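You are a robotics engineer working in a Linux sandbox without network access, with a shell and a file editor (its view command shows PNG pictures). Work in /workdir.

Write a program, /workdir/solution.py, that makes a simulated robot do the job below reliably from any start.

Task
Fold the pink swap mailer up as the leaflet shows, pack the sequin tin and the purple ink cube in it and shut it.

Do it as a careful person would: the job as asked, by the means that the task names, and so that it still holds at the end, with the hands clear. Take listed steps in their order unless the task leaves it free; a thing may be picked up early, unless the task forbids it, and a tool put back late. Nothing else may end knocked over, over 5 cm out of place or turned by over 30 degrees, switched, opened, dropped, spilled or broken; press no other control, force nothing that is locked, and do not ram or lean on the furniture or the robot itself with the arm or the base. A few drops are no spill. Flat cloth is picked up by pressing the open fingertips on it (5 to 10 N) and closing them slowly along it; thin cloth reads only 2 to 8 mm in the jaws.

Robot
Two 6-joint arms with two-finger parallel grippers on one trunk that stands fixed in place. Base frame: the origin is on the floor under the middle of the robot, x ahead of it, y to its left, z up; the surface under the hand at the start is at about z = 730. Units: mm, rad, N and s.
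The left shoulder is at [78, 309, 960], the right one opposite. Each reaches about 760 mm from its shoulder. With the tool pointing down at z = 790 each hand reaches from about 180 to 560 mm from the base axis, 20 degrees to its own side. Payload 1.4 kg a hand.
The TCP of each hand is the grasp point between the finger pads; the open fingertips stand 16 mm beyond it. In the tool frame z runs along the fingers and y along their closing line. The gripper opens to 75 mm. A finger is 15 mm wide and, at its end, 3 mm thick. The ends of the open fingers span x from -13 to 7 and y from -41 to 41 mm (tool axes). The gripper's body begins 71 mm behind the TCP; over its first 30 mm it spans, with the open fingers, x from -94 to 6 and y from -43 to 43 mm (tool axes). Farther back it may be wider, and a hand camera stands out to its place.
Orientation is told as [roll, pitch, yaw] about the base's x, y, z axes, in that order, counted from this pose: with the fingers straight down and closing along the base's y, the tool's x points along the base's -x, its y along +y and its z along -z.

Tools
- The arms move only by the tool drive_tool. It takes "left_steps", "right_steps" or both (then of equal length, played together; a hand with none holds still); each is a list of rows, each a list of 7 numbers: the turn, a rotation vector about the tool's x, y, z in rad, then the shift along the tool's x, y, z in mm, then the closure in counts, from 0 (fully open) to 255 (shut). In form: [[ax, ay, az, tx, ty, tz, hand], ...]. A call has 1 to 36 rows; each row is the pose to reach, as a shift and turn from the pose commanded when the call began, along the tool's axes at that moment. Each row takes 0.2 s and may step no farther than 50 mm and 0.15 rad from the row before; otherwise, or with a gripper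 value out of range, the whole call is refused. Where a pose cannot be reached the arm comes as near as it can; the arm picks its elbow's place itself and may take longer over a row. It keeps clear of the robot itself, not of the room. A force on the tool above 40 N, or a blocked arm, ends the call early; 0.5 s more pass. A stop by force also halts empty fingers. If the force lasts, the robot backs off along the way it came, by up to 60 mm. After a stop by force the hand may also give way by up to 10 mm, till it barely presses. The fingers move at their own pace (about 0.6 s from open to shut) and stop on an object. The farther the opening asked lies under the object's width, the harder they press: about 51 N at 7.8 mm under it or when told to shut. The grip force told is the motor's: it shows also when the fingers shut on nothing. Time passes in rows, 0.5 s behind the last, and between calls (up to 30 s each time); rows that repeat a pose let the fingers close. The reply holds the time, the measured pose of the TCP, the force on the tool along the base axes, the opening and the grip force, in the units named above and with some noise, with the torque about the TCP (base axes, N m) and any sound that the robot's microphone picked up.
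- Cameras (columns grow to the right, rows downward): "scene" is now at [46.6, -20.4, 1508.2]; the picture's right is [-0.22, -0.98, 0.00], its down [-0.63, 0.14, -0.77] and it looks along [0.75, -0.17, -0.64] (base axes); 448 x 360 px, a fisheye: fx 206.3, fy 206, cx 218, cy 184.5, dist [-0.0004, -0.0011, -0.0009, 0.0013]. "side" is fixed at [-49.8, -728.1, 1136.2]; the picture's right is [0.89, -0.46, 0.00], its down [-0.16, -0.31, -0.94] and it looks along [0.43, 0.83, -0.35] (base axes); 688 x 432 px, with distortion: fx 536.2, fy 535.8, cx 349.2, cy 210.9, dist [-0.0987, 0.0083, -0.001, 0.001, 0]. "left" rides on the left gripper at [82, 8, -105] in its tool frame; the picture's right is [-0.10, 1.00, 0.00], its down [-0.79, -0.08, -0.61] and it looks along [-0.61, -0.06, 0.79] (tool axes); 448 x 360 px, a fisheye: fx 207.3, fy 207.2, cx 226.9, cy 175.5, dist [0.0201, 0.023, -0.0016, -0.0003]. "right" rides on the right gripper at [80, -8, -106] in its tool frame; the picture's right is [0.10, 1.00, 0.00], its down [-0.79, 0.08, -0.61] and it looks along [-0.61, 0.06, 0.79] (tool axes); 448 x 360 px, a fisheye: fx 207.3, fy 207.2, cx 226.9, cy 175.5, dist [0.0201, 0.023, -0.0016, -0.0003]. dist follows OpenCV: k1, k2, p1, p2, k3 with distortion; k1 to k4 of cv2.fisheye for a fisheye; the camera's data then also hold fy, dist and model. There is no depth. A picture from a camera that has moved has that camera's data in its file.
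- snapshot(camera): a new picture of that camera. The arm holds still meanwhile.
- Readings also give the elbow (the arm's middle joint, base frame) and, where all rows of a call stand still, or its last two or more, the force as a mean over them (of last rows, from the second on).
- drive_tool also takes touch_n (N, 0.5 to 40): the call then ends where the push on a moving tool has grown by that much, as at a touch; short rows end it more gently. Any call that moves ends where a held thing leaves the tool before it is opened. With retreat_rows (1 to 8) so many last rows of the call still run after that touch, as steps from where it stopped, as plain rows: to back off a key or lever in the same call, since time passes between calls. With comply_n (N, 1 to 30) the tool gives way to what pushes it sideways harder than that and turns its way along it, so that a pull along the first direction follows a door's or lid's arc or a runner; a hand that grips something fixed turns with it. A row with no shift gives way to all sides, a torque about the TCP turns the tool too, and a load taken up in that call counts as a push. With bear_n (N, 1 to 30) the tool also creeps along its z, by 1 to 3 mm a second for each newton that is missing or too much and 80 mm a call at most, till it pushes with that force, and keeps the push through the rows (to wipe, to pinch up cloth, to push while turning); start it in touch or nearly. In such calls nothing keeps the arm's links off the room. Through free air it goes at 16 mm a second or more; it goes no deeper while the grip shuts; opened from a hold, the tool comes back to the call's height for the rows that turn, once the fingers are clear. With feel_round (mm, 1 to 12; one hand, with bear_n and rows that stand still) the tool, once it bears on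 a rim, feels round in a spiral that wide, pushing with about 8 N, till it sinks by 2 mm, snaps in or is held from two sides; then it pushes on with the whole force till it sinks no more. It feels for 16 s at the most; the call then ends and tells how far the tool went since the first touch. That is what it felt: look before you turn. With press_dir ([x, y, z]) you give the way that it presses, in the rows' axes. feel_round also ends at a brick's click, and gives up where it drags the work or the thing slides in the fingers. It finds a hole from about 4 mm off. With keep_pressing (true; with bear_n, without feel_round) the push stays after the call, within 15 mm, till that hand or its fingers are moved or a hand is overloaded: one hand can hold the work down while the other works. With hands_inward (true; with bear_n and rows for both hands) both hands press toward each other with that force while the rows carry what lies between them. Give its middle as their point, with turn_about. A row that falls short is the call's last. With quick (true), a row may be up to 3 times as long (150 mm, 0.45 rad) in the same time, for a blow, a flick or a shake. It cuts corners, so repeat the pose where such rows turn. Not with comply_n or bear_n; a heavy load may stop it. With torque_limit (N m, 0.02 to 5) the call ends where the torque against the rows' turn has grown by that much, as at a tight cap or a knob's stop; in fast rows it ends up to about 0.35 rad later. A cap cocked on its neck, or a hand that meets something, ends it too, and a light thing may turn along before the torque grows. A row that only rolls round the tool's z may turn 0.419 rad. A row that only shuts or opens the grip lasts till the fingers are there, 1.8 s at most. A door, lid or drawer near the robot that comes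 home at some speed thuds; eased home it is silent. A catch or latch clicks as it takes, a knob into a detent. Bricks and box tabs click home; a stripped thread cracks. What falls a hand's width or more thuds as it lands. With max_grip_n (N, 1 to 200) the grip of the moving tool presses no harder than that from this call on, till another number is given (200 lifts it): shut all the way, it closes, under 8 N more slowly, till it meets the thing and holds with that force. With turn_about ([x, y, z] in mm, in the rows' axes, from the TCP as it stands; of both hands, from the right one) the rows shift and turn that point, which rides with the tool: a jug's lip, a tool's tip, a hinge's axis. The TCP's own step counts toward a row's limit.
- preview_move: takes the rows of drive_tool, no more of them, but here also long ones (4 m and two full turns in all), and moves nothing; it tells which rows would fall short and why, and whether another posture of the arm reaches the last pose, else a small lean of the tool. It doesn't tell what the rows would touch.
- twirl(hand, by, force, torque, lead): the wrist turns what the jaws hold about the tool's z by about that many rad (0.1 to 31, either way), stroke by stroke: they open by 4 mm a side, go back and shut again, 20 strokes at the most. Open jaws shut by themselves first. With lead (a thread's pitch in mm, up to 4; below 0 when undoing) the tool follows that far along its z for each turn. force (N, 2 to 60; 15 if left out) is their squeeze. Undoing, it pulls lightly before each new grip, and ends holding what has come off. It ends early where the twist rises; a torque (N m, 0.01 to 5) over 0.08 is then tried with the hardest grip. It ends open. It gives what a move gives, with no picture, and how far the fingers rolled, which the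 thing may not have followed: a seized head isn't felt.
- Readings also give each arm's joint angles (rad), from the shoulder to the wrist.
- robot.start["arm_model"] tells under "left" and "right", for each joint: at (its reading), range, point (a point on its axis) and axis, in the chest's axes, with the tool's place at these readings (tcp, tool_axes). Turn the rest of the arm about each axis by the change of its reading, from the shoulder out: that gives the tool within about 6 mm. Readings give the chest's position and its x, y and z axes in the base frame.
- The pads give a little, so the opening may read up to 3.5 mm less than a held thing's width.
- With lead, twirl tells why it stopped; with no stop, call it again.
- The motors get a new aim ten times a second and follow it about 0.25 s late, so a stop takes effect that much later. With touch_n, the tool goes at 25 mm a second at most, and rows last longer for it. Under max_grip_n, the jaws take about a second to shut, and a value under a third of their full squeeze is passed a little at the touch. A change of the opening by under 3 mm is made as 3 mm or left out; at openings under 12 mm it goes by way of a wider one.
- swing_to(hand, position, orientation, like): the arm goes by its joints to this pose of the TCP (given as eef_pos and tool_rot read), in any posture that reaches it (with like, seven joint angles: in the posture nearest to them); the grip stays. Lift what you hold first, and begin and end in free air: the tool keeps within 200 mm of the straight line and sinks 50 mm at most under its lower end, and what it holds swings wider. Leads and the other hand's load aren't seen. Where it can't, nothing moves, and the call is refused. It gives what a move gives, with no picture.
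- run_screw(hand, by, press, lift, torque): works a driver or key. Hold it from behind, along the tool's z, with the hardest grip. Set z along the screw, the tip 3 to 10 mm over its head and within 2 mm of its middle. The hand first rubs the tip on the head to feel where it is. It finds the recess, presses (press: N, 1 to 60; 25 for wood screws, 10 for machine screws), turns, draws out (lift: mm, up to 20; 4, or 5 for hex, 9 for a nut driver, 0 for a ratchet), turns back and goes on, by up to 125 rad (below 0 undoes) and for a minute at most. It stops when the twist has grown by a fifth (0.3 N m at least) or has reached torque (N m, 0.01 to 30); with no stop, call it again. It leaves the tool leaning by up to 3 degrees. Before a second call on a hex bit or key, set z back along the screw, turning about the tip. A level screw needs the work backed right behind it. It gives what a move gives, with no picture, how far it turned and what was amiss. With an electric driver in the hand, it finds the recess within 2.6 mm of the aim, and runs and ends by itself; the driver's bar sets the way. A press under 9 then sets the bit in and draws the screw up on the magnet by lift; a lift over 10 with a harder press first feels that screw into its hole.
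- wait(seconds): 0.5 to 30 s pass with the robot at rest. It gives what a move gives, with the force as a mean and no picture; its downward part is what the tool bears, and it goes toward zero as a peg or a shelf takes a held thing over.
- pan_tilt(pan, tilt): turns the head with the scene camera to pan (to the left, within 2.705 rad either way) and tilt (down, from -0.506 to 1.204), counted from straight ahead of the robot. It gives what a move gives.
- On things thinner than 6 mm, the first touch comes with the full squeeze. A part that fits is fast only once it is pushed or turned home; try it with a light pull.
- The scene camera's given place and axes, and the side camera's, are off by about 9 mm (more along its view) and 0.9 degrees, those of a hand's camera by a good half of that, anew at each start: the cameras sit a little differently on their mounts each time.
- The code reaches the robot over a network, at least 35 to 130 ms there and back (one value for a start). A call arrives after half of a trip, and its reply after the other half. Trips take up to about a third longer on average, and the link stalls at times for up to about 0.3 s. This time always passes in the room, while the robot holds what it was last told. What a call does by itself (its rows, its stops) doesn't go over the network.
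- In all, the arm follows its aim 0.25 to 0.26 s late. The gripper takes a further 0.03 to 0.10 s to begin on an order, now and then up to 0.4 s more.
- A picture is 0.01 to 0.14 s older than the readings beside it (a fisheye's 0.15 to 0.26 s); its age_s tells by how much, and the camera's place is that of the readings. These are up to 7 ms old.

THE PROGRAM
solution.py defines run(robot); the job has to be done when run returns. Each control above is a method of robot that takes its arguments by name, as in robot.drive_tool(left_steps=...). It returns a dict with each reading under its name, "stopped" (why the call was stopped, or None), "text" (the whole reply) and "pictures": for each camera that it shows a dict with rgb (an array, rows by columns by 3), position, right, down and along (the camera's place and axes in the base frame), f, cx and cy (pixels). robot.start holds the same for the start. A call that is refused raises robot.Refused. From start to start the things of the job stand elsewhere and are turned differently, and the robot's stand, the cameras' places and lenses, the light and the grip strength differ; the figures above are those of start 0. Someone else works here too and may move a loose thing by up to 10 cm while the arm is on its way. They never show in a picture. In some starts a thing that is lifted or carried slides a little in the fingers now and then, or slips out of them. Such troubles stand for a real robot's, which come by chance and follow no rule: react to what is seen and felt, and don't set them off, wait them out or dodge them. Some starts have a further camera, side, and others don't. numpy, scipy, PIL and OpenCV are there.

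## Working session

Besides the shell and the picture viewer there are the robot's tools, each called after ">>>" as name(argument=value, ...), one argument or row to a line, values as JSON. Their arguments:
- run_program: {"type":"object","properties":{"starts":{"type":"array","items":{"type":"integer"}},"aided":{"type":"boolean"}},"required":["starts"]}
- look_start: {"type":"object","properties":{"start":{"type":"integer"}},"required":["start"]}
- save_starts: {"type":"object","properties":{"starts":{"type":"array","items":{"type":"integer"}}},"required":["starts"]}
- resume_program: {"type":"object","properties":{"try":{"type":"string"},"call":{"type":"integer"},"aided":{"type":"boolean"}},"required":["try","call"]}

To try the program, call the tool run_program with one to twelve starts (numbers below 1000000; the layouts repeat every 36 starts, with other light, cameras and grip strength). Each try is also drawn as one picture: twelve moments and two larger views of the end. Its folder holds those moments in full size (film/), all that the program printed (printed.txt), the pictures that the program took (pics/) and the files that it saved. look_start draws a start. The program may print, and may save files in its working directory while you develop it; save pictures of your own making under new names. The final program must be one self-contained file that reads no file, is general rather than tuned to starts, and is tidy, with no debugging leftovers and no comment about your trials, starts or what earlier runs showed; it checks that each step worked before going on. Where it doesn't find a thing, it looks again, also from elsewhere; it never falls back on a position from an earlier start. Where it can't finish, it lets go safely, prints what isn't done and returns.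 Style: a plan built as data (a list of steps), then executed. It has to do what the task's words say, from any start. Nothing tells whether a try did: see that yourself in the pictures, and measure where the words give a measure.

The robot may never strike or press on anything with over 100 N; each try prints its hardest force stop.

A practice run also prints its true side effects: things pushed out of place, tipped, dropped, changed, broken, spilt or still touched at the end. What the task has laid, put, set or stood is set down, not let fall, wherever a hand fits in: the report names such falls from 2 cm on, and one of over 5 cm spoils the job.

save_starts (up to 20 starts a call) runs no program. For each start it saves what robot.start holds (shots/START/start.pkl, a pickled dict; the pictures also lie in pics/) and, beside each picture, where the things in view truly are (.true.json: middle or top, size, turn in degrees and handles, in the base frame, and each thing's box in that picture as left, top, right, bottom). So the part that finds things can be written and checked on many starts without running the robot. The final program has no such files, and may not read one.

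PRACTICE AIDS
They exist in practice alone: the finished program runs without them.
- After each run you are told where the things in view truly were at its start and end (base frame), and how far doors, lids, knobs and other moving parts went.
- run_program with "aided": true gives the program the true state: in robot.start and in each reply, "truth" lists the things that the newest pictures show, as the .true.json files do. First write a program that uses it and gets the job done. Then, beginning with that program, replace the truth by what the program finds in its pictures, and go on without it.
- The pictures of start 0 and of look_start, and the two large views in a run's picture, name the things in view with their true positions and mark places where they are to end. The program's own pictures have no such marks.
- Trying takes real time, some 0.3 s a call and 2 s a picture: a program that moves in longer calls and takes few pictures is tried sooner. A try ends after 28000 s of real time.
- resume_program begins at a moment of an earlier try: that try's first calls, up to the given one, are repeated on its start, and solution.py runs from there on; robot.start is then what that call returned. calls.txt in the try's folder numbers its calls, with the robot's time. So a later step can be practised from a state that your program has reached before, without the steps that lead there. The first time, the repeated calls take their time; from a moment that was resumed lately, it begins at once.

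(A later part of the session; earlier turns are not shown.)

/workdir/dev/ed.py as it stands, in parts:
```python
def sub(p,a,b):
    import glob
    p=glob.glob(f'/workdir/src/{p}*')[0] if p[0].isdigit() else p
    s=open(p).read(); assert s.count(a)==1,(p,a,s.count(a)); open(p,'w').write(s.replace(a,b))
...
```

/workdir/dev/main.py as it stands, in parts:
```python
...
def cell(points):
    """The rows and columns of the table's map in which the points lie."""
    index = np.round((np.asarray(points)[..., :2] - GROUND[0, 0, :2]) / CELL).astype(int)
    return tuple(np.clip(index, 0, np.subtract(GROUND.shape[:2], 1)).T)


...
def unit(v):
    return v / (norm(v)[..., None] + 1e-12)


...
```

```bash
cd /workdir && sed -n 1050,1450p solution.py
```

```text
    def retire(self, hands=HANDS):
        for hand in sorted(hands, key=lambda hand: SIDE[hand] * self.arms.reading(hand)[1, 3]):
            if norm(self.arms.aim(hand).T[:3, 3] - rest(hand).T[:3, 3]) > 20:
                self.travel(hand, rest(hand))


# ---------------------------------------------------------------- steps: getting ready

def find_mailer(job):
    """Looks from a new place at each attempt. Of a first fit only the rough place is kept."""
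    job.robot.pan_tilt(pan=(0, -.35, .35)[job.attempt], tilt=1.12)
    job.retire()
    for hand in HANDS if job.attempt else ():
        job.travel(hand, shifted(rest(hand), 100 * job.attempt * SIDE[hand] * Y))
    job.survey()
    job.belief.forget_errors()
    job.retire()


def viewpoints(job, hand, boldness, random):
    """Poses of many kinds from which the hand's camera sees the flat blank."""
    middle, panels = apply(job.belief.box, MIDDLE), job.belief.panels()
    for _ in range(400):
        place = (middle[:2] + (400, -60 * SIDE[hand])) / 2 + random.uniform(-1, 1, 2) * (100, 190)
        toward, lean, roll = random.uniform((-40, 0, -130), (70, 65, 50)) * boldness
        way = over_table((*place, random.uniform(70, 150)),
                         leaning(outward(hand, place) + SIDE[hand] * toward, lean, SIDE[hand] * roll), gap=75)
        q, room = job.arms.solve(hand, way.T)
        sight = unit(apply(inv(way.T @ job.belief.mount[hand]), middle))
        if room > .15 and sight[2] > .8 and sight[1] < .05 and job.clearance(hand, q, 75, panels).min() > 50:
            yield way, q


def calibrate(job, hand, boldness):
    """Shows the blank to the hand's camera from the postures that the estimate is least sure of."""
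    belief, pictures, random = job.belief, job.pictures[hand], np.random.default_rng([len(boldness), job.attempt])

    def unsureness(choice):
        J = error_jacobian(job.arms.frames(hand, choice[1]), choice[1])[3:]
        return np.trace(J @ belief.P[ERRORS[hand], ERRORS[hand]] @ J.T)

    if hand not in belief.mount:
        job.view(hand)
    for bold in boldness:
        choices = list(itertools.islice(viewpoints(job, hand, bold, random), 12))
        if not choices:
            continue
        job.travel(hand, max(choices, key=unsureness)[0])
        view = job.look([hand], shift=.1)[0]
        pictures.append(view.rgb)
        mount = camera_mount(view, pictures, inv(job.arms.reading(hand)) @ view.told, job.arms.opening(hand))
        change = mount[:3, 3] - belief.mount[hand][:3, 3]
        belief.mount[hand][:3, 3] += change
        belief.error(hand)[6, 3:6] -= change
    job.retire([hand])


def choose_bench(job):
    """Picks the place for the folding: on the table, and with room for the blank to turn."""
    def room(x):
        middle = cell((x, 30))
        return min(job.headroom[middle] - SWEEP, job.inland[middle] - 70, 25) - abs(x - 400) / 20

    job.retire()
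    job.survey()
    job.bench = np.array([max(range(378, 425, 2), key=room), -8, 3])
    job.station = np.array([max(job.bench[0], 408) + 12, 0, -90])


def drag(job, shift, degrees):
    """Slides the blank under both hands' fingertips, turning it about its middle."""
    box, arms, paths = job.belief.box, job.arms, {}
    middle = apply(box, MIDDLE)
    motions = [pose(middle + t * shift, turn(Z, t * degrees)) @ pose(-middle) for t in np.linspace(0, 1, 7)]
    spots = GROUND[distance_to(CARD.label_at(apply(inv(box), GROUND)) < 0) > 12][::3]

    def strokes(hand):
        best = middle - 110 * SIDE[hand] * turn(Z, -degrees / 2) @ Y
        for spot, lean in itertools.product(spots[np.argsort(norm(spots - best))[:150]], (20, 35)):
            track = np.array([apply(motion, spot) for motion in motions]) + (2.5 - TABLE) * Z
            ways = [over_table(point, leaning(outward(hand, point), lean), force=2.5 * ahead - 5 * Z, gap=0)
                    for point, ahead in zip(track, unit(np.gradient(track, axis=0)))]
            if job.inland[cell(track)].min() > 20 and arms.reaches(hand, ways[::3], .2):
                yield ([ways[0]._replace(force=-push * Z) for push in (0, 5)] + ways
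                       + [ways[-1]._replace(force=-push * Z) for push in (5, 0)])

    for hand in HANDS:
        paths[hand] = first(strokes(hand), f"the {hand} hand finds no spot to drag the blank by")
        paths[hand].append(shifted(paths[hand][-1], 60 * Z - 30 * SIDE[hand] * Y)._replace(gap=75))
        paths[hand].insert(-1, shifted(paths[hand][-2], 20 * Z))
        paths[hand].insert(0, shifted(paths[hand][0], 4 * Z))
    for hand in HANDS:
        job.travel(hand, shifted(paths[hand][0], 18 * Z))
    arms.move(paths, speed=70)


def lay_out(job):
    """Brings the blank to the bench, with its lid to the robot's left. It is turned only where it has room."""
    job.look()
    for _ in range(12):
        shift = apply(on_table(*job.bench), MIDDLE) - apply(job.belief.box, MIDDLE)
        degrees = wrap(job.bench[2] - job.belief.x[2])
        if norm(shift) < 10 and abs(degrees) < 3.5:
            return
        degrees = np.clip(degrees, -45, 45) * (norm(shift) < 35)
        shift /= max(1, norm(shift) / 130)
        drag(job, 1.2 * shift, 1.3 * degrees)
        yaw = job.belief.x[2] + degrees
        job.belief.x[PLACE] = *(apply(job.belief.box, MIDDLE) + shift - turn(Z, yaw) @ MIDDLE)[:2], wrap(yaw)
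        job.look(HANDS, shift=12)
    raise Trouble("the blank does not come to its place")


# ---------------------------------------------------------------- steps: the tin and the cube

Grasp = namedtuple("Grasp", "hand toward lean")
PACKING_LEAN = 40  # keeps the gripper's body off the open lid


def holding(place, grasp, height=12.5, gap=None):
    return over_table((*place[:2], height), leaning(grasp.toward, grasp.lean), np.array([0, 0, 9]), gap=gap)


def grasps(job, thing, place, leans=(PACKING_LEAN, 25, 10), spare=.1):
    """The grasps with which the thing can be taken there, the easiest first."""
    panels = job.belief.panels()
    closing = np.vstack([np.vstack(gripper_parts(gap)) for gap in range(75, thing.width, -12)])
    directions = wrap(place[2] + np.arange(0, 360, 90 if thing.square else 15))
    for lean, hand in itertools.product(leans, sorted(HANDS, key=lambda hand: SIDE[hand] * place[1])):
        for toward in directions[np.argsort(abs(wrap(directions - outward(hand, place))))]:
            grasp = Grasp(hand, toward, lean)
            if job.arms.reaches(hand, [holding(place, grasp, height) for height in (12, 60)], spare):
                body = apply(holding(place, grasp).T, closing)
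                raised = body[body[:, 2] > TABLE + 10]
                if job.headroom[cell(body)].min() > 5 and CARD.distances(panels, raised).min() > 4:
                    yield grasp


def whereabouts(job, thing):
    """Where the thing may be: where it was last seen, then by new pictures from more and more places."""
    def likely(cameras, count):
        seen = [each for camera in cameras for each in thing.sightings(job.view(camera), job.headroom > 0)]
        seen.sort(key=lambda each: -each[0] - .15 * (job.inland[cell(each[1])] > 0))
        return [place for score, place in seen[:count] if score > .22]

    if thing in job.things:
        yield job.things[thing]
    job.retire()
    yield from likely(CAMERAS, 4)
    for x, hand in itertools.product((470, 330), HANDS):
        job.travel(hand, over_table((x, -220 * SIDE[hand], 170), leaning(0, 0), gap=75))
        yield from likely([hand], 1)
        job.retire()


def find(job, thing):
    """Goes to the thing till the hand's own camera shows it under the fingers."""
    for place in whereabouts(job, thing):
        for _ in range(4):
            grasp = next(grasps(job, thing, place), None)
            if grasp is None:
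                break
            steep, plain = (holding(place, grasp._replace(lean=lean), 60, 75) for lean in (14, grasp.lean))
            job.retire([other(grasp.hand)])
            job.travel(grasp.hand, steep if job.arms.reaches(grasp.hand, [steep], .3) else plain)
            score, seen = next(thing.sightings(job.view(grasp.hand), norm(GROUND[..., :2] - place[:2]) < 130))
            if score < .44:
                break
            job.things[thing] = seen
            if norm(seen[:2] - place[:2]) < 15:
                return seen
            place = seen
    raise Trouble(f"the {thing.name} is not found within reach")


def take(job, thing, grasp):
    way = holding(job.things[thing], grasp, gap=75)
    job.retire([other(grasp.hand)])
    job.travel(grasp.hand, shifted(way, 30 * Z))
    job.arms.move({grasp.hand: [way]}, speed=60, hold=2)
    if not thing.height < job.arms.grip(grasp.hand, 0, 15) < 1.2 * thing.width:
        job.arms.grip(grasp.hand, 75)
        raise Trouble(f"the {thing.name} is not in the jaws")
    job.load = grasp.hand, thing


def set_down(job, ways):
    """Carries the load through the ways and stands it at the last."""
    hand, thing = job.load
    job.arms.move({hand: ways[:-1]})
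    job.arms.move({hand: [ways[-1], ways[-1]._replace(force=-2 * Z), ways[-1]]}, speed=45, hold=1)
    job.arms.grip(hand, job.arms.opening(hand) + 9)
    job.load, job.things[thing] = None, np.r_[apply(ways[-1].T, ways[-1].tip)[:2], heading(ways[-1].T[:3, 2])]


def passage(job, thing, hand, start, end):
    """Ways close over the table from start to end, straight or bowed, that keep the load off the other things."""
    panels, others = job.belief.panels(), [place for each, place in job.things.items() if each is not thing]
    for bow in (0, 50, -50, 100):
        ways = [shifted(start._replace(T=blend(start.T, end.T, t)), 4 * t * (1 - t) * bow * X)
                for t in np.linspace(0, 1, 9)]
        track = np.array([apply(way.T, way.tip) for way in ways[1:]])
        if (job.arms.reaches(hand, ways) and CARD.distances(panels, track + 15 * Z).min() > 36
                and all(norm(track[:, :2] - place[:2]).min() > 60 for place in others)):
            return ways
    return None


def move_to_clear(job, thing, clear):
    """Stands the thing at the nearest place that is clear by that map, and from which it can be packed."""
    place = job.things[thing]
    merit = np.minimum.reduce([clear, job.inland - 50, job.headroom - 70]).clip(max=15)
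    merit -= norm(GROUND[..., :2] - place[:2]) / 15
    choices = list(itertools.islice(grasps(job, thing, place), 2))

    def moves():
        for spot, grasp in itertools.product(GROUND.reshape(-1, 3)[np.argsort(-merit, axis=None)[:4000:7]], choices):
            there = next(grasps(job, thing, (*spot[:2], outward(grasp.hand, spot)), [grasp.lean], .2), None)
            if there is None or there.hand != grasp.hand:
                continue
            if any(grasps(job, thing, (*spot[:2], there.toward), [PACKING_LEAN], .2)):
                ways = passage(job, thing, grasp.hand, holding(place, grasp, 27), holding(spot, there, 27))
                if ways:
                    yield grasp, ways + [holding(spot, there)]

    grasp, ways = first(moves(), f"there is no free place for the {thing.name}")
    take(job, thing, grasp)
    set_down(job, ways)
    job.let_go(grasp.hand)


def put_aside(job, thing):
    """Stands the thing clear of where the blank and the hands will pass, if it is not there already."""
    track = np.linspace(apply(job.belief.box, MIDDLE), apply(on_table(*job.bench), MIDDLE), 12)
    clear = np.minimum(norm(GROUND[:, :, None] - track).min(2) - SWEEP - 40,
                       280 * (norm((GROUND[..., :2] - (job.bench[0] + 15, 10)) / (250, 305)) - 1))
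    if clear[cell(find(job, thing))] < 0:
        move_to_clear(job, thing, clear)
    job.retire()


# ---------------------------------------------------------------- steps: the front and back walls
# The blank lies with its lid to the left. The left hand lifts it, the right hand holds it down.

def springiness(angle, length):
    """The torque, in N mm, with which a crease of that length resists at that angle."""
    return (20 + .75 * angle) * length / 157


def hold_down(job, y):
    job.press("right", job.stance()((0, y, 3), leaning(70, 38)), 20)


def pry_tuck(job, lean):
    """Lifts the tuck's end with the side of a fingertip, so that it comes to rest a little off the table."""
    def pad(angle, reach=141, pinch=0, lift=0):
        point, force = reach * cs(angle) + (99.4, 0), lift * cs(angle + 90) - pinch * cs(angle)
        return job.stance()((0, *point), sideways(-lean), TIP + 18.5 * Y, (0, *force), gap=37.5)

    job.travel("left", pad(8, 149))
    job.look(["left"], shift=2)
    job.arms.move({"left": [pad(0, 147), pad(0, 147, 0, -3), pad(0, 141, 4, -3)]}, speed=40)
    job.arms.move({"left": [pad(angle, 141, 4, .45) for angle in (0, 3, 10, 20, 30, 40, 48)]}, speed=100)
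    job.arms.move({"left": [pad(48), pad(45, 165), pad(24, 175)]})
    job.look(HANDS, lid=(0, 30))


def by_tuck(at, front, back, lid, tuck, pull=0, gap=None):
    """The way that holds the tuck while the creases are at these angles and the front wall lies flat."""
    *slopes, slope = np.cumsum([front, back, lid, tuck])
    point = cs(np.r_[slopes, slope]) @ (102, 48, 99.5, 10) + (-51, .75)
    return at((0, *point), sideways(slope - 90), force=(0, *pull * cs(slope + 8)), gap=gap)


def take_tuck(job):
    """Takes the tuck in the left hand: in the air if it stands high, else with one finger sliding in under it."""
    def height():
        return job.belief.point("tuck", (0, 240, 0))[2] - TABLE

    if "left" in job.holders:
        return
    job.look()
    if height() < 14:
        hold_down(job, 62)
        for lean in (7, 9, 5, 12, 3, 15):
            pry_tuck(job, lean)
            if height() > 8:
                break
    if height() > 35:
        back, lid = job.belief["back"], job.belief["lid"]
        held = by_tuck(job.stance(), 0, back, lid, max(job.belief["tuck"], 35 - back - lid), gap=50)
        ways = [drawn_back(held, 65), held]
    else:
        ways = [job.stance()((0, y, z), sideways(-55), TIP + 25 * Y, (0, -push / 3, -push), 50)
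                for y, z, push in ((268, 15, 0), (256, 3, 1.5), (232, 3, 1.5), (220, 3, 0))]
    job.travel("left", ways[0])
    job.arms.move({"left": ways[1:]}, speed=50)
    if norm(job.arms.lag("left")) > 12:
        raise Trouble("the finger has not got under the tuck")
    job.belief.expect(lid=max(job.belief["lid"], 10), tuck=15)
    job.clamp("left")


def crease_front(job):
    """Tilts the whole blank up by its tuck while the front wall is held down."""
    take_tuck(job)
    at = job.stance()
    hold_down(job, -70)
    job.arms.move({"left": [by_tuck(at, *shape) for shape in
                            ((5, 12, 12, 10), (30, 8, 5, 0, 2), (45, 8, 5, 0, 3), (58, 8, 3, 0, 4))]})
    job.arms.wait(8)
    job.arms.move({"left": [by_tuck(at, 45, 10, 8, 0), by_tuck(at, 33, 15, 8, 0)]})
    job.let_go("right", 60)
    job.arms.move({"left": [by_tuck(at, 12, 15, 12, 8), by_tuck(at, 0, 5, 15, 15)]})
    job.belief.expect(back=3, lid=20, tuck=12)
    job.look(["right", "scene"], front=(0, 45))


def crease_back(job):
    """Lifts the lid and the back wall by the tuck while the base is held down."""
    take_tuck(job)
    at = job.stance()
    hold_down(job, 10)
    job.arms.move({"left": [by_tuck(at, 0, *shape) for shape in
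                            ((30, 12, 0, 2), (55, 12, 0, 3), (72, 12, -5, 4), (88, 12, -12, 4))]})
    job.arms.move({"left": [by_tuck(at, 0, 70, 10, -5), by_tuck(at, 0, 42, 12, 0)]})
    job.let_go("left", 60)
    job.let_go("right")
    job.belief.expect(lid=16, tuck=0)
    job.look(back=(10, 60))


def raise_back(job):
    """Bends the back wall far past upright and keeps it there, so that it springs back to upright."""
    at = job.stance()

    def behind(angle, reach=38, push=None):
        push = springiness(angle, 157) / reach if push is None else push
        point = reach * cs(angle) - 3 * cs(angle + 90) + (51, 1)
        return at((58, *point), sideways(-np.interp(angle, (60, 130), (58, 35))), force=(0, *push * cs(angle + 90)))

    start = job.belief["back"]
    job.press("right", at((64, -40, 3), sideways(52)), 12)
    job.travel("left", at((58, 215, 22), sideways(-58), gap=0))
    job.arms.move({"left": [behind(start - 9, 55, 0)] + [behind(angle) for angle in np.linspace(start + 10, 140, 7)]})
    job.arms.move({"left": [behind(152, push=6), behind(160 + 4 * job.attempt, push=13 + 2 * job.attempt)]})
    job.arms.wait(20)
    job.arms.move({"left": [behind(145), behind(120, push=1), behind(85, push=0), behind(65, 70, 0)]}, speed=30)
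    job.let_go("left")
    job.let_go("right")
    job.belief.expect(lid=2)
    job.look(back=(65, 120), left_back_ear=(-50, 5), right_back_ear=(-50, 5))


def pinch(at, x, point, slope, slant, gap=None, force=(0, 0)):
    """The way that grips a panel which rises at that slope in the y-z plane, from its free edge and slanting inward."""
    along, inward = cs(slant)
    axes = jaws(np.r_[0, cs(slope + 90)], -np.r_[inward, along * cs(slope)])
    return at((x, *point), axes, force=(0, *force), gap=gap)


def turn_mailer(job):
    """Takes the mailer by its front wall and turns that toward the robot."""
    def wall(angle, frame=job.belief.box):
        return Stance(frame)((68, *(24 * cs(180 - angle) + (-51, 1))), sideways(90 - angle))

    goal = job.station + (-10, 0, 20)
    scoop = [job.stance()((68, y, z), sideways(55), TIP - 25 * Y, gap=50) for y, z in ((-125, 15), (-110, 3), (-60, 3))]
    job.retire(["left"])
    job.travel("right", scoop[0])
    job.arms.move({"right": scoop[1:] + [wall(35)._replace(gap=16)]}, speed=50)
    job.clamp("right")
    turning = [wall(72 + 18 * t, blend(job.belief.box, on_table(*goal), t))
               for t in np.sin(np.linspace(0, np.pi / 2, 24)) ** 2]
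    job.arms.move({"right": [wall(55)] + turning}, speed=60)
    job.arms.wait(4)
    job.arms.move({"right": [wall(angle, on_table(*goal)) for angle in (70, 52)]})
    job.let_go("right", 55)
    job.belief.x[PLACE] = goal
    job.look(shift=12, front=(25, 70), back=(75, 105))


# ---------------------------------------------------------------- steps: the ears and side walls
# From here on the front wall faces the robot. Each hand works on its own side while the other holds on.

def bring_to_station(job, hand, shallow):
    """Takes the front wall, stands it upright and brings the mailer to its station. False if it is out of reach."""
    ear_in = job.belief[hand + "_front_ear"] > 45
    x, depth, slant = (45, 37, 58) if shallow else (45, 30, 48) if ear_in else (60, 24, 35)

    def wall(angle, reach, frame=None, **more):
        at = Stance(job.belief.box if frame is None else frame, SIDE[hand])
        return pinch(at, x, reach * cs(180 - angle) + (-51, 1), 180 - angle, slant, **more)

    job.release()
    job.look()
    above = wall(max(job.belief["front"], 55), 75, gap=40)
    if not job.arms.reaches(hand, [above], .02):
        return False
    job.travel(hand, above)
```

```bash
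cd /workdir && sed -n 1450,1850p solution.py
```

```text
    job.travel(hand, above)
    job.look([hand], shift=2)
    angle = max(job.belief["front"], 55)
    job.travel(hand, wall(angle, 65, gap=40))
    job.arms.move({hand: [wall(angle, depth)]})
    job.clamp(hand)
    standing = wall(89 if "front" in job.belief.settled else 91, depth, on_table(*job.station), force=(0, -1))
    job.arms.move({hand: [wall(max(angle, 75), depth), standing]}, speed=50)
    job.belief.x[PLACE], job.belief.x[SLOT["front"]] = job.station, 88
    job.look(HANDS)
    return True


def hold_front(job, hand, shallow=False):
    """Has that hand hold the mailer at its station. Where it cannot reach, the other hand brings the mailer first."""
    if job.holders == {hand} or bring_to_station(job, hand, shallow):
        return
    if not all(bring_to_station(job, each, shallow) for each in (other(hand), hand)):
        raise Trouble("the front wall is out of reach")


def fold_ear(job, hand, wall):
    """Sweeps the ear far past square, so that it springs back to square."""
    hold_front(job, other(hand))
    ear, at, aft = f"{hand}_{wall}_ear", job.stance(hand), 1 if wall == "back" else -1
    up, inward = (np.r_[0, cs(job.belief[wall] + more) * (aft, 1)] for more in (0, 90))

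    def behind(angle, off=3, push=1):
        along, ahead = (cs(angle + more) @ [X, inward] for more in (0, 90))
        axes = leaning(130 + .42 * max(angle, 0), 35)
        if wall == "back":
            axes = leaning(np.interp(angle, (45, 90, 120, 150), (177, 172, 158, 130)),
                           np.interp(angle, (90, 150), (50, 35)), -105)
        return at((78.5, 51 * aft, 1) + 17 * up + 36 * along - off * ahead, axes,
                  force=push * ahead * springiness(max(angle, 0), 45) / 36, gap=0)

    start = job.belief[ear]
    job.travel(hand, behind(start - 5, 18, 0))
    job.arms.move({hand: [behind(angle) for angle in np.linspace(start, 145, 7)]}, speed=70, hold=12)
    job.arms.move({hand: [behind(angle, 6, 0) for angle in (120, 90, 60, 30)]})
    job.belief.expect(**{ear: 82})
    job.travel(hand, at((150, -20, 55), leaning(170, 40)))
    job.look(HANDS, **{ear: (40, 120)})


def straighten_back(job, hand):
    """The side wall locks only if the back wall stands upright."""
    def behind(y, push=0):
        return job.stance(hand)((74, y, 28), leaning(180, 52, -105), force=-push * Y, gap=0)

    for push in (1.5, 3):
        if job.belief["back"] < 85:
            job.travel(hand, behind(80))
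            job.arms.move({hand: [behind(58), behind(52, push)]}, speed=40, hold=15)
            job.arms.move({hand: [behind(60), behind(80)]}, speed=40)
            job.look(HANDS)


def roll_side(job, hand):
    """Raises the side wall, rolls it over the ears and presses its tab home."""
    holder, arms = other(hand), job.arms
    hold_front(job, holder)
    straighten_back(job, hand)
    outer, top, inner = (f"{hand}_{part}" for part in ("outer", "top", "inner"))

    def finger(x, z, lean, gap, which=0, force=(0, 0), y=0, slant=28):
        """which is 1 for the inner fingertip at (x, z), -1 for the outer one and 0 for their middle."""
        (c, s), (along, aft) = cs(lean), cs(slant)
        return job.stance(hand)((x, y, z), jaws(np.array([-c, 0, s]), (-s * along, aft, -c * along)),
                                np.array([5, which * gap / 2, 16]), (force[0], 0, force[1]), gap)

    if job.belief[outer] < 20:
        held = arms.aim(holder)
        job.travel(hand, finger(215, 25, 50, 0, y=-12, slant=10))
        arms.move({holder: [shifted(held, 30 * Z)._replace(force=0 * Z)]}, speed=60)
        arms.move({hand: [finger(x, 5, 50, 0, y=-12, slant=10) for x in (200, 166)]})
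        arms.move({holder: [held], hand: [finger(165, 22, 50, 0, y=-12, slant=15)]}, speed=60)
    else:
        job.travel(hand, finger(160, 40, 50, 0, y=-12, slant=20))
    job.belief.expect(**{outer: 88, top: 10, inner: 6})
    rising = ((150, 50, 50, 0, 0, (-.3, .3)), (125, 72, 50, 0, 0, (-.5, .2)),
              (100, 82, 50, 20, 1, (-.8, 0)), (75, 80, 50, 30, 1, (-.8, -.5)))
    arms.move({hand: [finger(*row, y=-12) for row in rising]}, speed=70)
    job.look([hand], shift=3)
    clicks = arms.clicks
    job.belief.expect(**{top: 90, inner: 60})
    arms.move({hand: [finger(62, 72, 30, 30, 1, (-1.5, -.7)), finger(54, 58, 0, 33, 1, (-1.5, -1.5)),
                      finger(54, 48, 0, 33, 1, (-.5, -2.5))]}, speed=40, hold=10)
    arms.move({hand: [finger(83, 33, 0, 30, -1, (0, -2.5)), finger(82, 22, 0, 26, -1, (0, -1.5)),
                      finger(82, 7, 0, 26, -1, (0, -1))]}, speed=30, hold=20)
    job.holders.add(hand)
    arms.move({hand: [finger(82, 7, 0, 15, -1), finger(78.5, 7, 0, 3)]}, speed=30, hold=3)
    arms.grip(hand, 3, 6)
    arms.move({hand: [finger(78.5, 5, 0, 3, 0, (0, -14))]}, hold=5)
    job.let_go(hand, 70)
    if arms.clicks > clicks:
        fixed = outer, top, inner, hand + "_front_ear", hand + "_back_ear", "front", "back"
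        job.belief.settled.update(dict.fromkeys(fixed, 89))
        job.look(HANDS)
    else:
        job.look(**{outer: (30, 90), top: (20, 90), inner: (20, 90)})


# ---------------------------------------------------------------- steps: the lid

def on_lid(lid, reach=99.5, tuck=0, beyond=0):
    """The point (y, z) that far along the lid and then that far along the tuck, for those crease angles."""
    return cs(np.cumsum([89, lid, tuck])) @ (48, reach, beyond) + (51, .75)


def fold_wing(job, hand):
    """Sweeps the wing far past square while the other hand holds the lid."""
    holder, arms, wing = other(hand), job.arms, hand + "_wing"
    job.release()
    job.look()

    def on_tuck(reach, gap=None, x=45):
        return pinch(job.stance(holder), x, on_lid(0, reach), 89, 35, gap)

    def behind(angle, off=4, push=1):
        along, ahead = (cs(angle + more) @ [X, -Y] for more in (0, 90))
        axes = leaning(np.interp(angle, (0, 90, 160), (165, 140, 120)), np.interp(angle, (0, 90, 160), (30, 35, 55)))
        return job.stance(hand)(np.r_[72.3, on_lid(0, 70)] + 31 * along - off * ahead, axes,
                                force=push * ahead * springiness(angle, 92) / 31, gap=0)

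    job.travel(holder, on_tuck(165, 50, 80))
    job.look([holder], shift=2)
    arms.move({holder: [on_tuck(160, 50, 80), on_tuck(85)]})
    job.clamp(holder)
    job.belief.expect(lid=2, tuck=0)
    start = job.belief[wing]
    job.travel(hand, behind(start, 22, 0))
    sweep = [behind(angle) for angle in np.linspace(start, 150, 6)]
    bracing = [arms.aim(holder, force=-.6 * way.force - 2 * Z) for way in sweep]
    arms.move({hand: sweep, holder: bracing}, speed=60, hold=25)
    arms.move({hand: [behind(angle, 7, 0) for angle in (120, 90, 60, 30)], holder: [arms.aim(holder, force=0 * Z)]})
    job.let_go(hand)
    job.let_go(holder, 90)
    job.look(**{wing: (60, 130)})


def fold_tuck(job):
    """Takes the tuck and turns it about its crease, while the lid gives way backward."""
    hold_front(job, "left")
    at, arms, lid, tuck = job.stance(), job.arms, job.belief["lid"], job.belief["tuck"]

    def held(lid, tuck, gap=0, beyond=20, x=35, push=0):
        push *= (springiness(tuck, 135) + springiness(-lid, 144) * (lid < -3) + 15 * cs(lid)[1]) / 99.5
        return pinch(at, x, on_lid(lid, 99.5, tuck, beyond), 89 + lid + tuck, 35, gap, push * cs(lid))

    job.travel("right", held(lid, tuck, 40, 62, 62))
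    arms.move({"right": [held(lid, tuck, 40)]})
    job.clamp("right")
    shapes = [shape for shape in ((0, 20), (-10, 50), (-20, 80), (-35, 110), (-55, 132)) if shape[1] > tuck]
    arms.move({"right": [held(*shape, push=1) for shape in shapes], "left": [arms.aim("left", force=-X - 3 * Z)]})
    arms.wait(12)
    arms.move({"right": [held(-30, 97), held(-10, 74)], "left": [arms.aim("left", force=-Z)]})
    job.let_go("right", 55)
    job.look(lid=(-35, 5), tuck=(50, 105))


def stand_mailer(job, place):
    if (abs(wrap(job.belief.x[PLACE] - place)) > (12, 30, 7)).any():
        hold_front(job, "left")
        there = on_table(*place) @ inv(job.belief.box) @ job.arms.frames("left")[-1]
        job.arms.move({"left": [job.arms.aim("left", T=there)]}, speed=50)
        job.belief.x[PLACE] = place
    job.release()
    job.look()


def make_room(job):
    """Stands the mailer a little farther out, where the hands have room in front of it."""
    job.station = np.array([max(job.station[0], 445), 0, -96])
    stand_mailer(job, job.station)


def clear_of(job, thing):
    """Slides the mailer away from the thing if that lies too close to it to be gripped."""
    place = first(whereabouts(job, thing), f"the {thing.name} is not found")
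    away = job.belief.x[:2] - place[:2]
    if norm(away) < 140 and not any(grasps(job, thing, place)):
        stand_mailer(job, job.belief.x[PLACE] + (*35 * unit(away), 0))


def pack(job, thing, x):
    """Carries the thing low to the mailer's side, lifts it over the wall there and stands it inside at x."""
    def inside(x, y, height):
        return holding(apply(job.belief.box, (x, y, 0)), Grasp(None, job.belief.x[2] + 90, PACKING_LEAN), height)

    def fetches():
        place = find(job, thing)
        for grasp in grasps(job, thing, place, [PACKING_LEAN]):
            ways = passage(job, thing, grasp.hand, holding(place, grasp, 27), inside(150 * SIDE[grasp.hand], -20, 27))
            if ways:
                yield grasp, ways

    job.release()
    clear_of(job, thing)
    fetch = next(fetches(), None)
    if fetch is None:
        move_to_clear(job, thing, 40 - norm(abs(GROUND[..., :2]) - (job.station[0] + 40, 230)))
    grasp, ways = fetch or first(fetches(), f"the {thing.name} cannot be taken")
    take(job, thing, grasp)
    job.arms.move({grasp.hand: ways})
    job.look([grasp.hand, "scene"])
    set_down(job, [inside(130 * SIDE[grasp.hand], -28, 74), inside(x, -24, 74), inside(x, -12, 45), inside(x, -4, 14)])
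    job.arms.move({grasp.hand: [inside(x, -12, 45), inside(x, -45, 90)]})


def behind_lid(job, lid, force=(0, 0), off=0):
    """The open right hand with one finger at the back wall, rolled so that the other has the lid at that angle."""
    roll = np.interp(lid, (-32, 0, 15, 42, 65, 93), (116, 92, 77, 60, 40, 10))
    return job.stance()((20, 53 + off, 35), leaning(180, 52, -roll), np.array([6.5, -37.5, 16]), (0, *force), 75)


def bend_lid(job):
    """Gives the lid a forward set while the front wall is held: pushed from upright, it would tip the mailer over."""
    hold_front(job, "left", shallow=True)
    arms, behind = job.arms, partial(behind_lid, job)
    job.travel("right", behind(job.belief["lid"] - 15, off=22))
    pushes = [behind(lid, push * cs(181 + lid), 4) for lid, push in ((0, .8), (15, 2), (38, 3))]
    arms.move({"right": pushes, "left": [arms.aim("left", force=-way.force - 2 * Z) for way in pushes]}, speed=30)
    arms.wait(15)
    arms.move({"right": [behind(10, off=4), behind(-15, off=22)], "left": [arms.aim("left", force=-Z)]}, speed=40)
    job.release()
    job.look(lid=(-15, 20))


def close_wings(job):
    """Nudges both wings inward at once: one that leans out would land on the side wall."""
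    def beside(hand, x, push=0):
        point = on_lid(job.belief["lid"], 66, 90, 27)
        return job.stance(hand)((x, *point), leaning(150, 50, -70), force=-push * X, gap=0)

    for hand in HANDS:
        job.travel(hand, beside(hand, 100))
    job.arms.move({hand: [beside(hand, 66 - 2 * job.attempt, .5)] for hand in HANDS}, speed=40, hold=8)
    job.arms.move({hand: [beside(hand, 115)] for hand in HANDS}, speed=60)
    job.look(HANDS, shift=3, left_wing=(80, 115), right_wing=(80, 115))


def in_front(job, x, point, force=(0, 0)):
    """The shut left hand in front of the mailer, turned so that the tuck passes over it."""
    return job.stance()((x, *point), leaning(38, 52, -70), force=(0, *force), gap=0)


def lower_lid(job):
    """The right hand brings the lid half down while the left hand keeps the mailer from sliding."""
    arms, start, behind, ahead = job.arms, job.belief["lid"], partial(behind_lid, job), partial(in_front, job)
    job.travel("left", ahead(-24, (-68, 38)))
    job.travel("right", behind(start - 15, off=22))
    pushes = [(lid, min(.6 + lid / 30, 1.4) * cs(181 + lid)) for lid in np.linspace(np.clip(start, 0, 40), 62, 5)]
    arms.move({"left": [ahead(-24, (-56, 38), (-push[0], 0)) for _, push in pushes],
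               "right": [behind(lid, push, 2) for lid, push in pushes]}, speed=30)
    if norm(arms.lag("right")) > 15:
        arms.move({"right": [behind(0, off=8), behind(-25, off=22)]}, speed=30)
        raise Trouble("the lid does not come down")
    arms.wait(10)
    arms.move({"right": [behind(55, (-.3, -.6), 2)], "left": [ahead(0, (-85, 40))]}, speed=12)
    arms.move({"left": [ahead(-22, point) for point in ((-100, 70), (-95, 115))]})
    job.look(HANDS, shift=10, lid=(25, 65))
    if job.belief["lid"] > 46:
        arms.move({"right": [behind(36)]}, speed=30)
        job.look(HANDS, lid=(25, 65))
    if not 30 < job.belief["lid"] < 62 or norm(behind(55).T[:3, 3] - arms.aim("right").T[:3, 3]) > 45:
        raise Trouble("the lid does not stay half shut")


def tuck_in(job):
    """The left hand bends the tuck back behind the front wall while the right hand presses the lid down."""
    arms, lid, tuck, behind = job.arms, job.belief["lid"], job.belief["tuck"], partial(behind_lid, job)

    def on_tuck(lid, tuck, push=0, off=4):
        ahead = cs(181 + lid + tuck)
        return in_front(job, 0, on_lid(lid + 2, 99.5, tuck, 31) - off * ahead, push * ahead)

    arms.move({"left": [on_tuck(lid, tuck, off=20)], "right": [behind(lid - 3)]}, speed=60)
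    arms.move({"left": [on_tuck(lid + 2, tuck), on_tuck(lid + 6, 95, 1.3), on_tuck(lid + 6, 115, 1.8)],
               "right": [behind(lid + 2 * push, (-push, -.3)) for push in (0, .5, 1)]}, speed=30)
    arms.settle("left", 1)
    arms.move({"left": [on_tuck(58, 115, 1.8), on_tuck(63, 115, 1.8)],
               "right": [behind(60, (-1.6, -1.4)), behind(75, (-1.6, -2))]}, speed=25)
    arms.settle("right", 1)
    arms.move({"left": [drawn_back(on_tuck(63, 115), by) for by in (20, 50)],
               "right": [behind(80, (-.3, -2))]}, speed=40)
    arms.move({"right": [behind(92, (0, -3))]}, speed=25)
    arms.wait(20)
    arms.move({"right": [behind(88), behind(60, off=10)]}, speed=40)
    job.let_go("right", 70)


def shut(job):
    if job.attempt and job.belief["lid"] < 20:
        bend_lid(job)
    if job.inland[cell(apply(job.belief.box, -25 * Y))] < 20:
        raise Trouble("the mailer is too near the table's edge")
    if job.belief["lid"] < 20:
        close_wings(job)
    lower_lid(job)
    tuck_in(job)
    job.retire()
    job.belief.expect(tuck=85)
    job.look(lid=(0, 92))


# ---------------------------------------------------------------- the plan

Step = namedtuple("Step", "name action arguments check tries", defaults=((), None, 3))


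def bent(crease, least):
    return lambda job: job.belief[crease] >= least


def locked(side):
    return lambda job: job.belief.settled.get(side + "_inner", 0) > 0


def turned(job):
    return abs(wrap(job.belief.x[2] + 90)) < 35


def packed(thing):
    def shown(view, belief):
        """If a patch in the mailer has the thing's tint, and more of it than card has even in glare."""
        tint = view.logs @ thing.tint
        card = cv2.mean(tint, view.silhouette(belief.panels()) * (view.known > 0))[0]
        excess = sample(view.known * (tint - max(card + .14, -.01)), view.project(GROUND + thing.height * Z))
        inside = (abs(apply(inv(belief.box), GROUND)[..., :2]) < (62, 36)).all(2)
        return cv2.erode(excess, np.ones((4, 4)))[inside].max() > 0

    def check(job):
        job.retire()
        return any(shown(view, job.belief) for view in job.look())
    return check


PLAN = [
    Step("find the mailer", find_mailer),
    Step("calibrate the left arm", calibrate, ("left", (.2, .4, .6, .8, 1))),
    Step("calibrate the right arm", calibrate, ("right", (.2, .4, .6, .8, 1))),
    Step("choose a place to work", choose_bench),
    Step("stand the ink cube aside", put_aside, (CUBE,)),
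    Step("stand the sequin tin aside", put_aside, (TIN,)),
    Step("lay the blank out", lay_out),
    Step("calibrate the left arm at the bench", calibrate, ("left", (1, 1, 1, 1))),
    Step("calibrate the right arm at the bench", calibrate, ("right", (1, 1, 1, 1))),
    Step("crease the front wall", crease_front, (), bent("front", 11), 5),
    Step("crease the back wall", crease_back, (), bent("back", 22)),
    Step("raise the back wall", raise_back, (), bent("back", 91)),
    Step("raise the front wall and turn it to the robot", turn_mailer, (), turned),
    Step("fold the right back ear in", fold_ear, ("right", "back"), bent("right_back_ear", 65)),
    Step("fold the right front ear in", fold_ear, ("right", "front"), bent("right_front_ear", 65)),
    Step("fold the left back ear in", fold_ear, ("left", "back"), bent("left_back_ear", 65)),
    Step("fold the left front ear in", fold_ear, ("left", "front"), bent("left_front_ear", 65)),
    Step("roll the left side wall over and lock it", roll_side, ("left",), locked("left")),
    Step("roll the right side wall over and lock it", roll_side, ("right",), locked("right")),
    Step("fold the right wing", fold_wing, ("right",), bent("right_wing", 86)),
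    Step("fold the left wing", fold_wing, ("left",), bent("left_wing", 86)),
    Step("fold the tuck flap", fold_tuck, (), bent("tuck", 62)),
    Step("make room in front of the mailer", make_room),
    Step("pack the sequin tin", pack, (TIN, 25), packed(TIN), 4),
    Step("pack the ink cube", pack, (CUBE, -28), packed(CUBE), 4),
    Step("bend the lid forward", bend_lid, (), bent("lid", -3)),
    Step("shut the lid", shut, (), bent("lid", 82)),
]


def carry_out(job, step):
    """Tries a step till its check holds. Returns what is amiss, or None."""
    amiss, upset = None, False
    for job.attempt in range(step.tries):
        try:
            if upset:
                job.free_hands()
                if job.found:
                    job.look(shift=15, sweep=45)
            if not (upset and step.check and step.check(job)):
                step.action(job, *step.arguments)
            if step.check is None or step.check(job):
                return None
            amiss, upset = "it did not come out as it should", False
        except (Trouble, job.robot.Refused) as trouble:
            amiss, upset = str(trouble), True
        print(f"{step.name}: {amiss}")
    return amiss


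def run(robot):
    job = Job(robot)
    for index, step in enumerate(PLAN):
        if carry_out(job, step):
            print("Not done:", "; ".join(left.name for left in PLAN[index:]))
            break
    else:
        print("The mailer is folded, packed and shut.")
    try:
        job.free_hands()
    except (Trouble, robot.Refused) as trouble:
        print(f"The hands are not clear: {trouble}")
```

```bash
cd /workdir && cat dev/ed.py && cat dev/build.sh && python3 - <<'E'
import sys
sys.path.insert(0,'dev')
from ed import sub
sub('30','''            outward = unit(np.roll(hull, -1, 0) - hull)[:, ::-1] * (1, -1)
            self.sides[k, :len(hull)] = np.c_[outward, (outward * hull).sum(1)]''','''            normals = unit(np.roll(hull, -1, 0) - hull)[:, ::-1] * (1, -1)
            self.sides[k, :len(hull)] = np.c_[normals, (normals * hull).sum(1)]''')
sub('30','''        cell = np.clip(np.nan_to_num(2 * flat[..., :2] + 500.5), 0, 999).astype(int)
        return self.labels[cell[..., 1], cell[..., 0]]''','''        index = np.clip(np.nan_to_num(2 * flat[..., :2] + 500.5), 0, 999).astype(int)
        return self.labels[index[..., 1], index[..., 0]]''')
E
grep -n "outward" src/40_view.py; grep -n "turned" src/50_belief.py; grep -n "rest)\|\*rest\|first" src/60_motion.py; grep -n "pinch" src/84_walls.py
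```

```text
def sub(p,a,b):
    import glob
    p=glob.glob(f'/workdir/src/{p}*')[0] if p[0].isdigit() else p
    s=open(p).read(); assert s.count(a)==1,(p,a,s.count(a)); open(p,'w').write(s.replace(a,b))
def cut(p,a,b,new):
    "replace from a up to (not including) b"
    import glob
    p=glob.glob(f'/workdir/src/{p}*')[0] if p[0].isdigit() else p
    s=open(p).read(); i=s.index(a); j=s.index(b,i+1) if b else len(s); open(p,'w').write(s[:i]+new+s[j:])
#!/bin/sh
cd /workdir && cat src/[0-9]*.py > dev/main.py && python3 -m pyflakes dev/main.py 2>/dev/null; python3 -c "import ast;ast.parse(open('/workdir/dev/main.py').read())"
122:    points, outward = np.hsplit(np.array(marks), 2)
123:    along = np.where(outward[:, 2:] == 0, (.95, 0, 1), np.cross(X, outward))
129:        normal *= np.sign(((view.project(points + .1 * outward, T) - pixel) * normal).sum(1))[:, None]
136:        use = (rise.max(1) > 15) & ((outward[:, 2] < 1) | (stage > 2))
57:        """The free creases may have turned by up to that much. Returns their ranges."""
147:    def search(self, views, turned):
148:        """Finds the mailer anywhere in these pictures, in its believed shape, turned by so much at most."""
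153:        for yaw in wrap(self.x[2] + np.arange(-turned, turned, 5)):
83:        q, *rest = self.rows[hand]
84:        return Way(self.frames(hand, q)[-1], *rest)._replace(**changes)
116:        for first in range(0, len(left), 36):
119:                part = list(zip(frames[hand], line))[first:first + 36]
125:            last = min(first + 36, len(left)) - 1
15:    def pad(angle, reach=141, pinch=0, lift=0):
16:        point, force = reach * cs(angle) + (99.4, 0), lift * cs(angle + 90) - pinch * cs(angle)
114:def pinch(at, x, point, slope, slant, gap=None, force=(0, 0)):
```

```bash
cd /workdir && sed -i '122,136s/\boutward\b/facing/g' src/40_view.py && sed -i '147s/turned/most/;153s/turned/most/g' src/50_belief.py && sed -i '83,84s/\*rest/*more/;116,125s/\bfirst\b/begin/g' src/60_motion.py && sed -i '15,16s/\bpinch\b/push/g' src/84_walls.py && sh dev/build.sh && diff solution.py dev/main.py; awk 'length>120' dev/main.py; timeout 550 python3 dev/dry.py "range(0,4)" 1 q; echo rc $?
```

```text
257,258c257,258
<             outward = unit(np.roll(hull, -1, 0) - hull)[:, ::-1] * (1, -1)
<             self.sides[k, :len(hull)] = np.c_[outward, (outward * hull).sum(1)]
---
>             normals = unit(np.roll(hull, -1, 0) - hull)[:, ::-1] * (1, -1)
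>             self.sides[k, :len(hull)] = np.c_[normals, (normals * hull).sum(1)]
273,274c273,274
<         cell = np.clip(np.nan_to_num(2 * flat[..., :2] + 500.5), 0, 999).astype(int)
<         return self.labels[cell[..., 1], cell[..., 0]]
---
>         index = np.clip(np.nan_to_num(2 * flat[..., :2] + 500.5), 0, 999).astype(int)
>         return self.labels[index[..., 1], index[..., 0]]
436,437c436,437
<     points, outward = np.hsplit(np.array(marks), 2)
<     along = np.where(outward[:, 2:] == 0, (.95, 0, 1), np.cross(X, outward))
---
>     points, facing = np.hsplit(np.array(marks), 2)
>     along = np.where(facing[:, 2:] == 0, (.95, 0, 1), np.cross(X, facing))
443c443
<         normal *= np.sign(((view.project(points + .1 * outward, T) - pixel) * normal).sum(1))[:, None]
---
>         normal *= np.sign(((view.project(points + .1 * facing, T) - pixel) * normal).sum(1))[:, None]
450c450
<         use = (rise.max(1) > 15) & ((outward[:, 2] < 1) | (stage > 2))
---
>         use = (rise.max(1) > 15) & ((facing[:, 2] < 1) | (stage > 2))
650c650
<     def search(self, views, turned):
---
>     def search(self, views, most):
656c656
<         for yaw in wrap(self.x[2] + np.arange(-turned, turned, 5)):
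---
>         for yaw in wrap(self.x[2] + np.arange(-most, most, 5)):
758,759c758,759
<         q, *rest = self.rows[hand]
<         return Way(self.frames(hand, q)[-1], *rest)._replace(**changes)
---
>         q, *more = self.rows[hand]
>         return Way(self.frames(hand, q)[-1], *more)._replace(**changes)
791c791
<         for first in range(0, len(left), 36):
---
>         for begin in range(0, len(left), 36):
794c794
<                 part = list(zip(frames[hand], line))[first:first + 36]
---
>                 part = list(zip(frames[hand], line))[begin:begin + 36]
800c800
<             last = min(first + 36, len(left)) - 1
---
>             last = min(begin + 36, len(left)) - 1
1306,1307c1306,1307
<     def pad(angle, reach=141, pinch=0, lift=0):
<         point, force = reach * cs(angle) + (99.4, 0), lift * cs(angle + 90) - pinch * cs(angle)
---
>     def pad(angle, reach=141, push=0, lift=0):
>         point, force = reach * cs(angle) + (99.4, 0), lift * cs(angle + 90) - push * cs(angle)
rc 0
```

```bash
cd /workdir && cp dev/main.py solution.py && cp dev/main.py dev/sol_103.py && python3 -c "print([(n,n%36) for n in range(3612,3612+37*12,37)])"
```

```text
[(3612, 12), (3649, 13), (3686, 14), (3723, 15), (3760, 16), (3797, 17), (3834, 18), (3871, 19), (3908, 20), (3945, 21), (3982, 22), (4019, 23)]
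```

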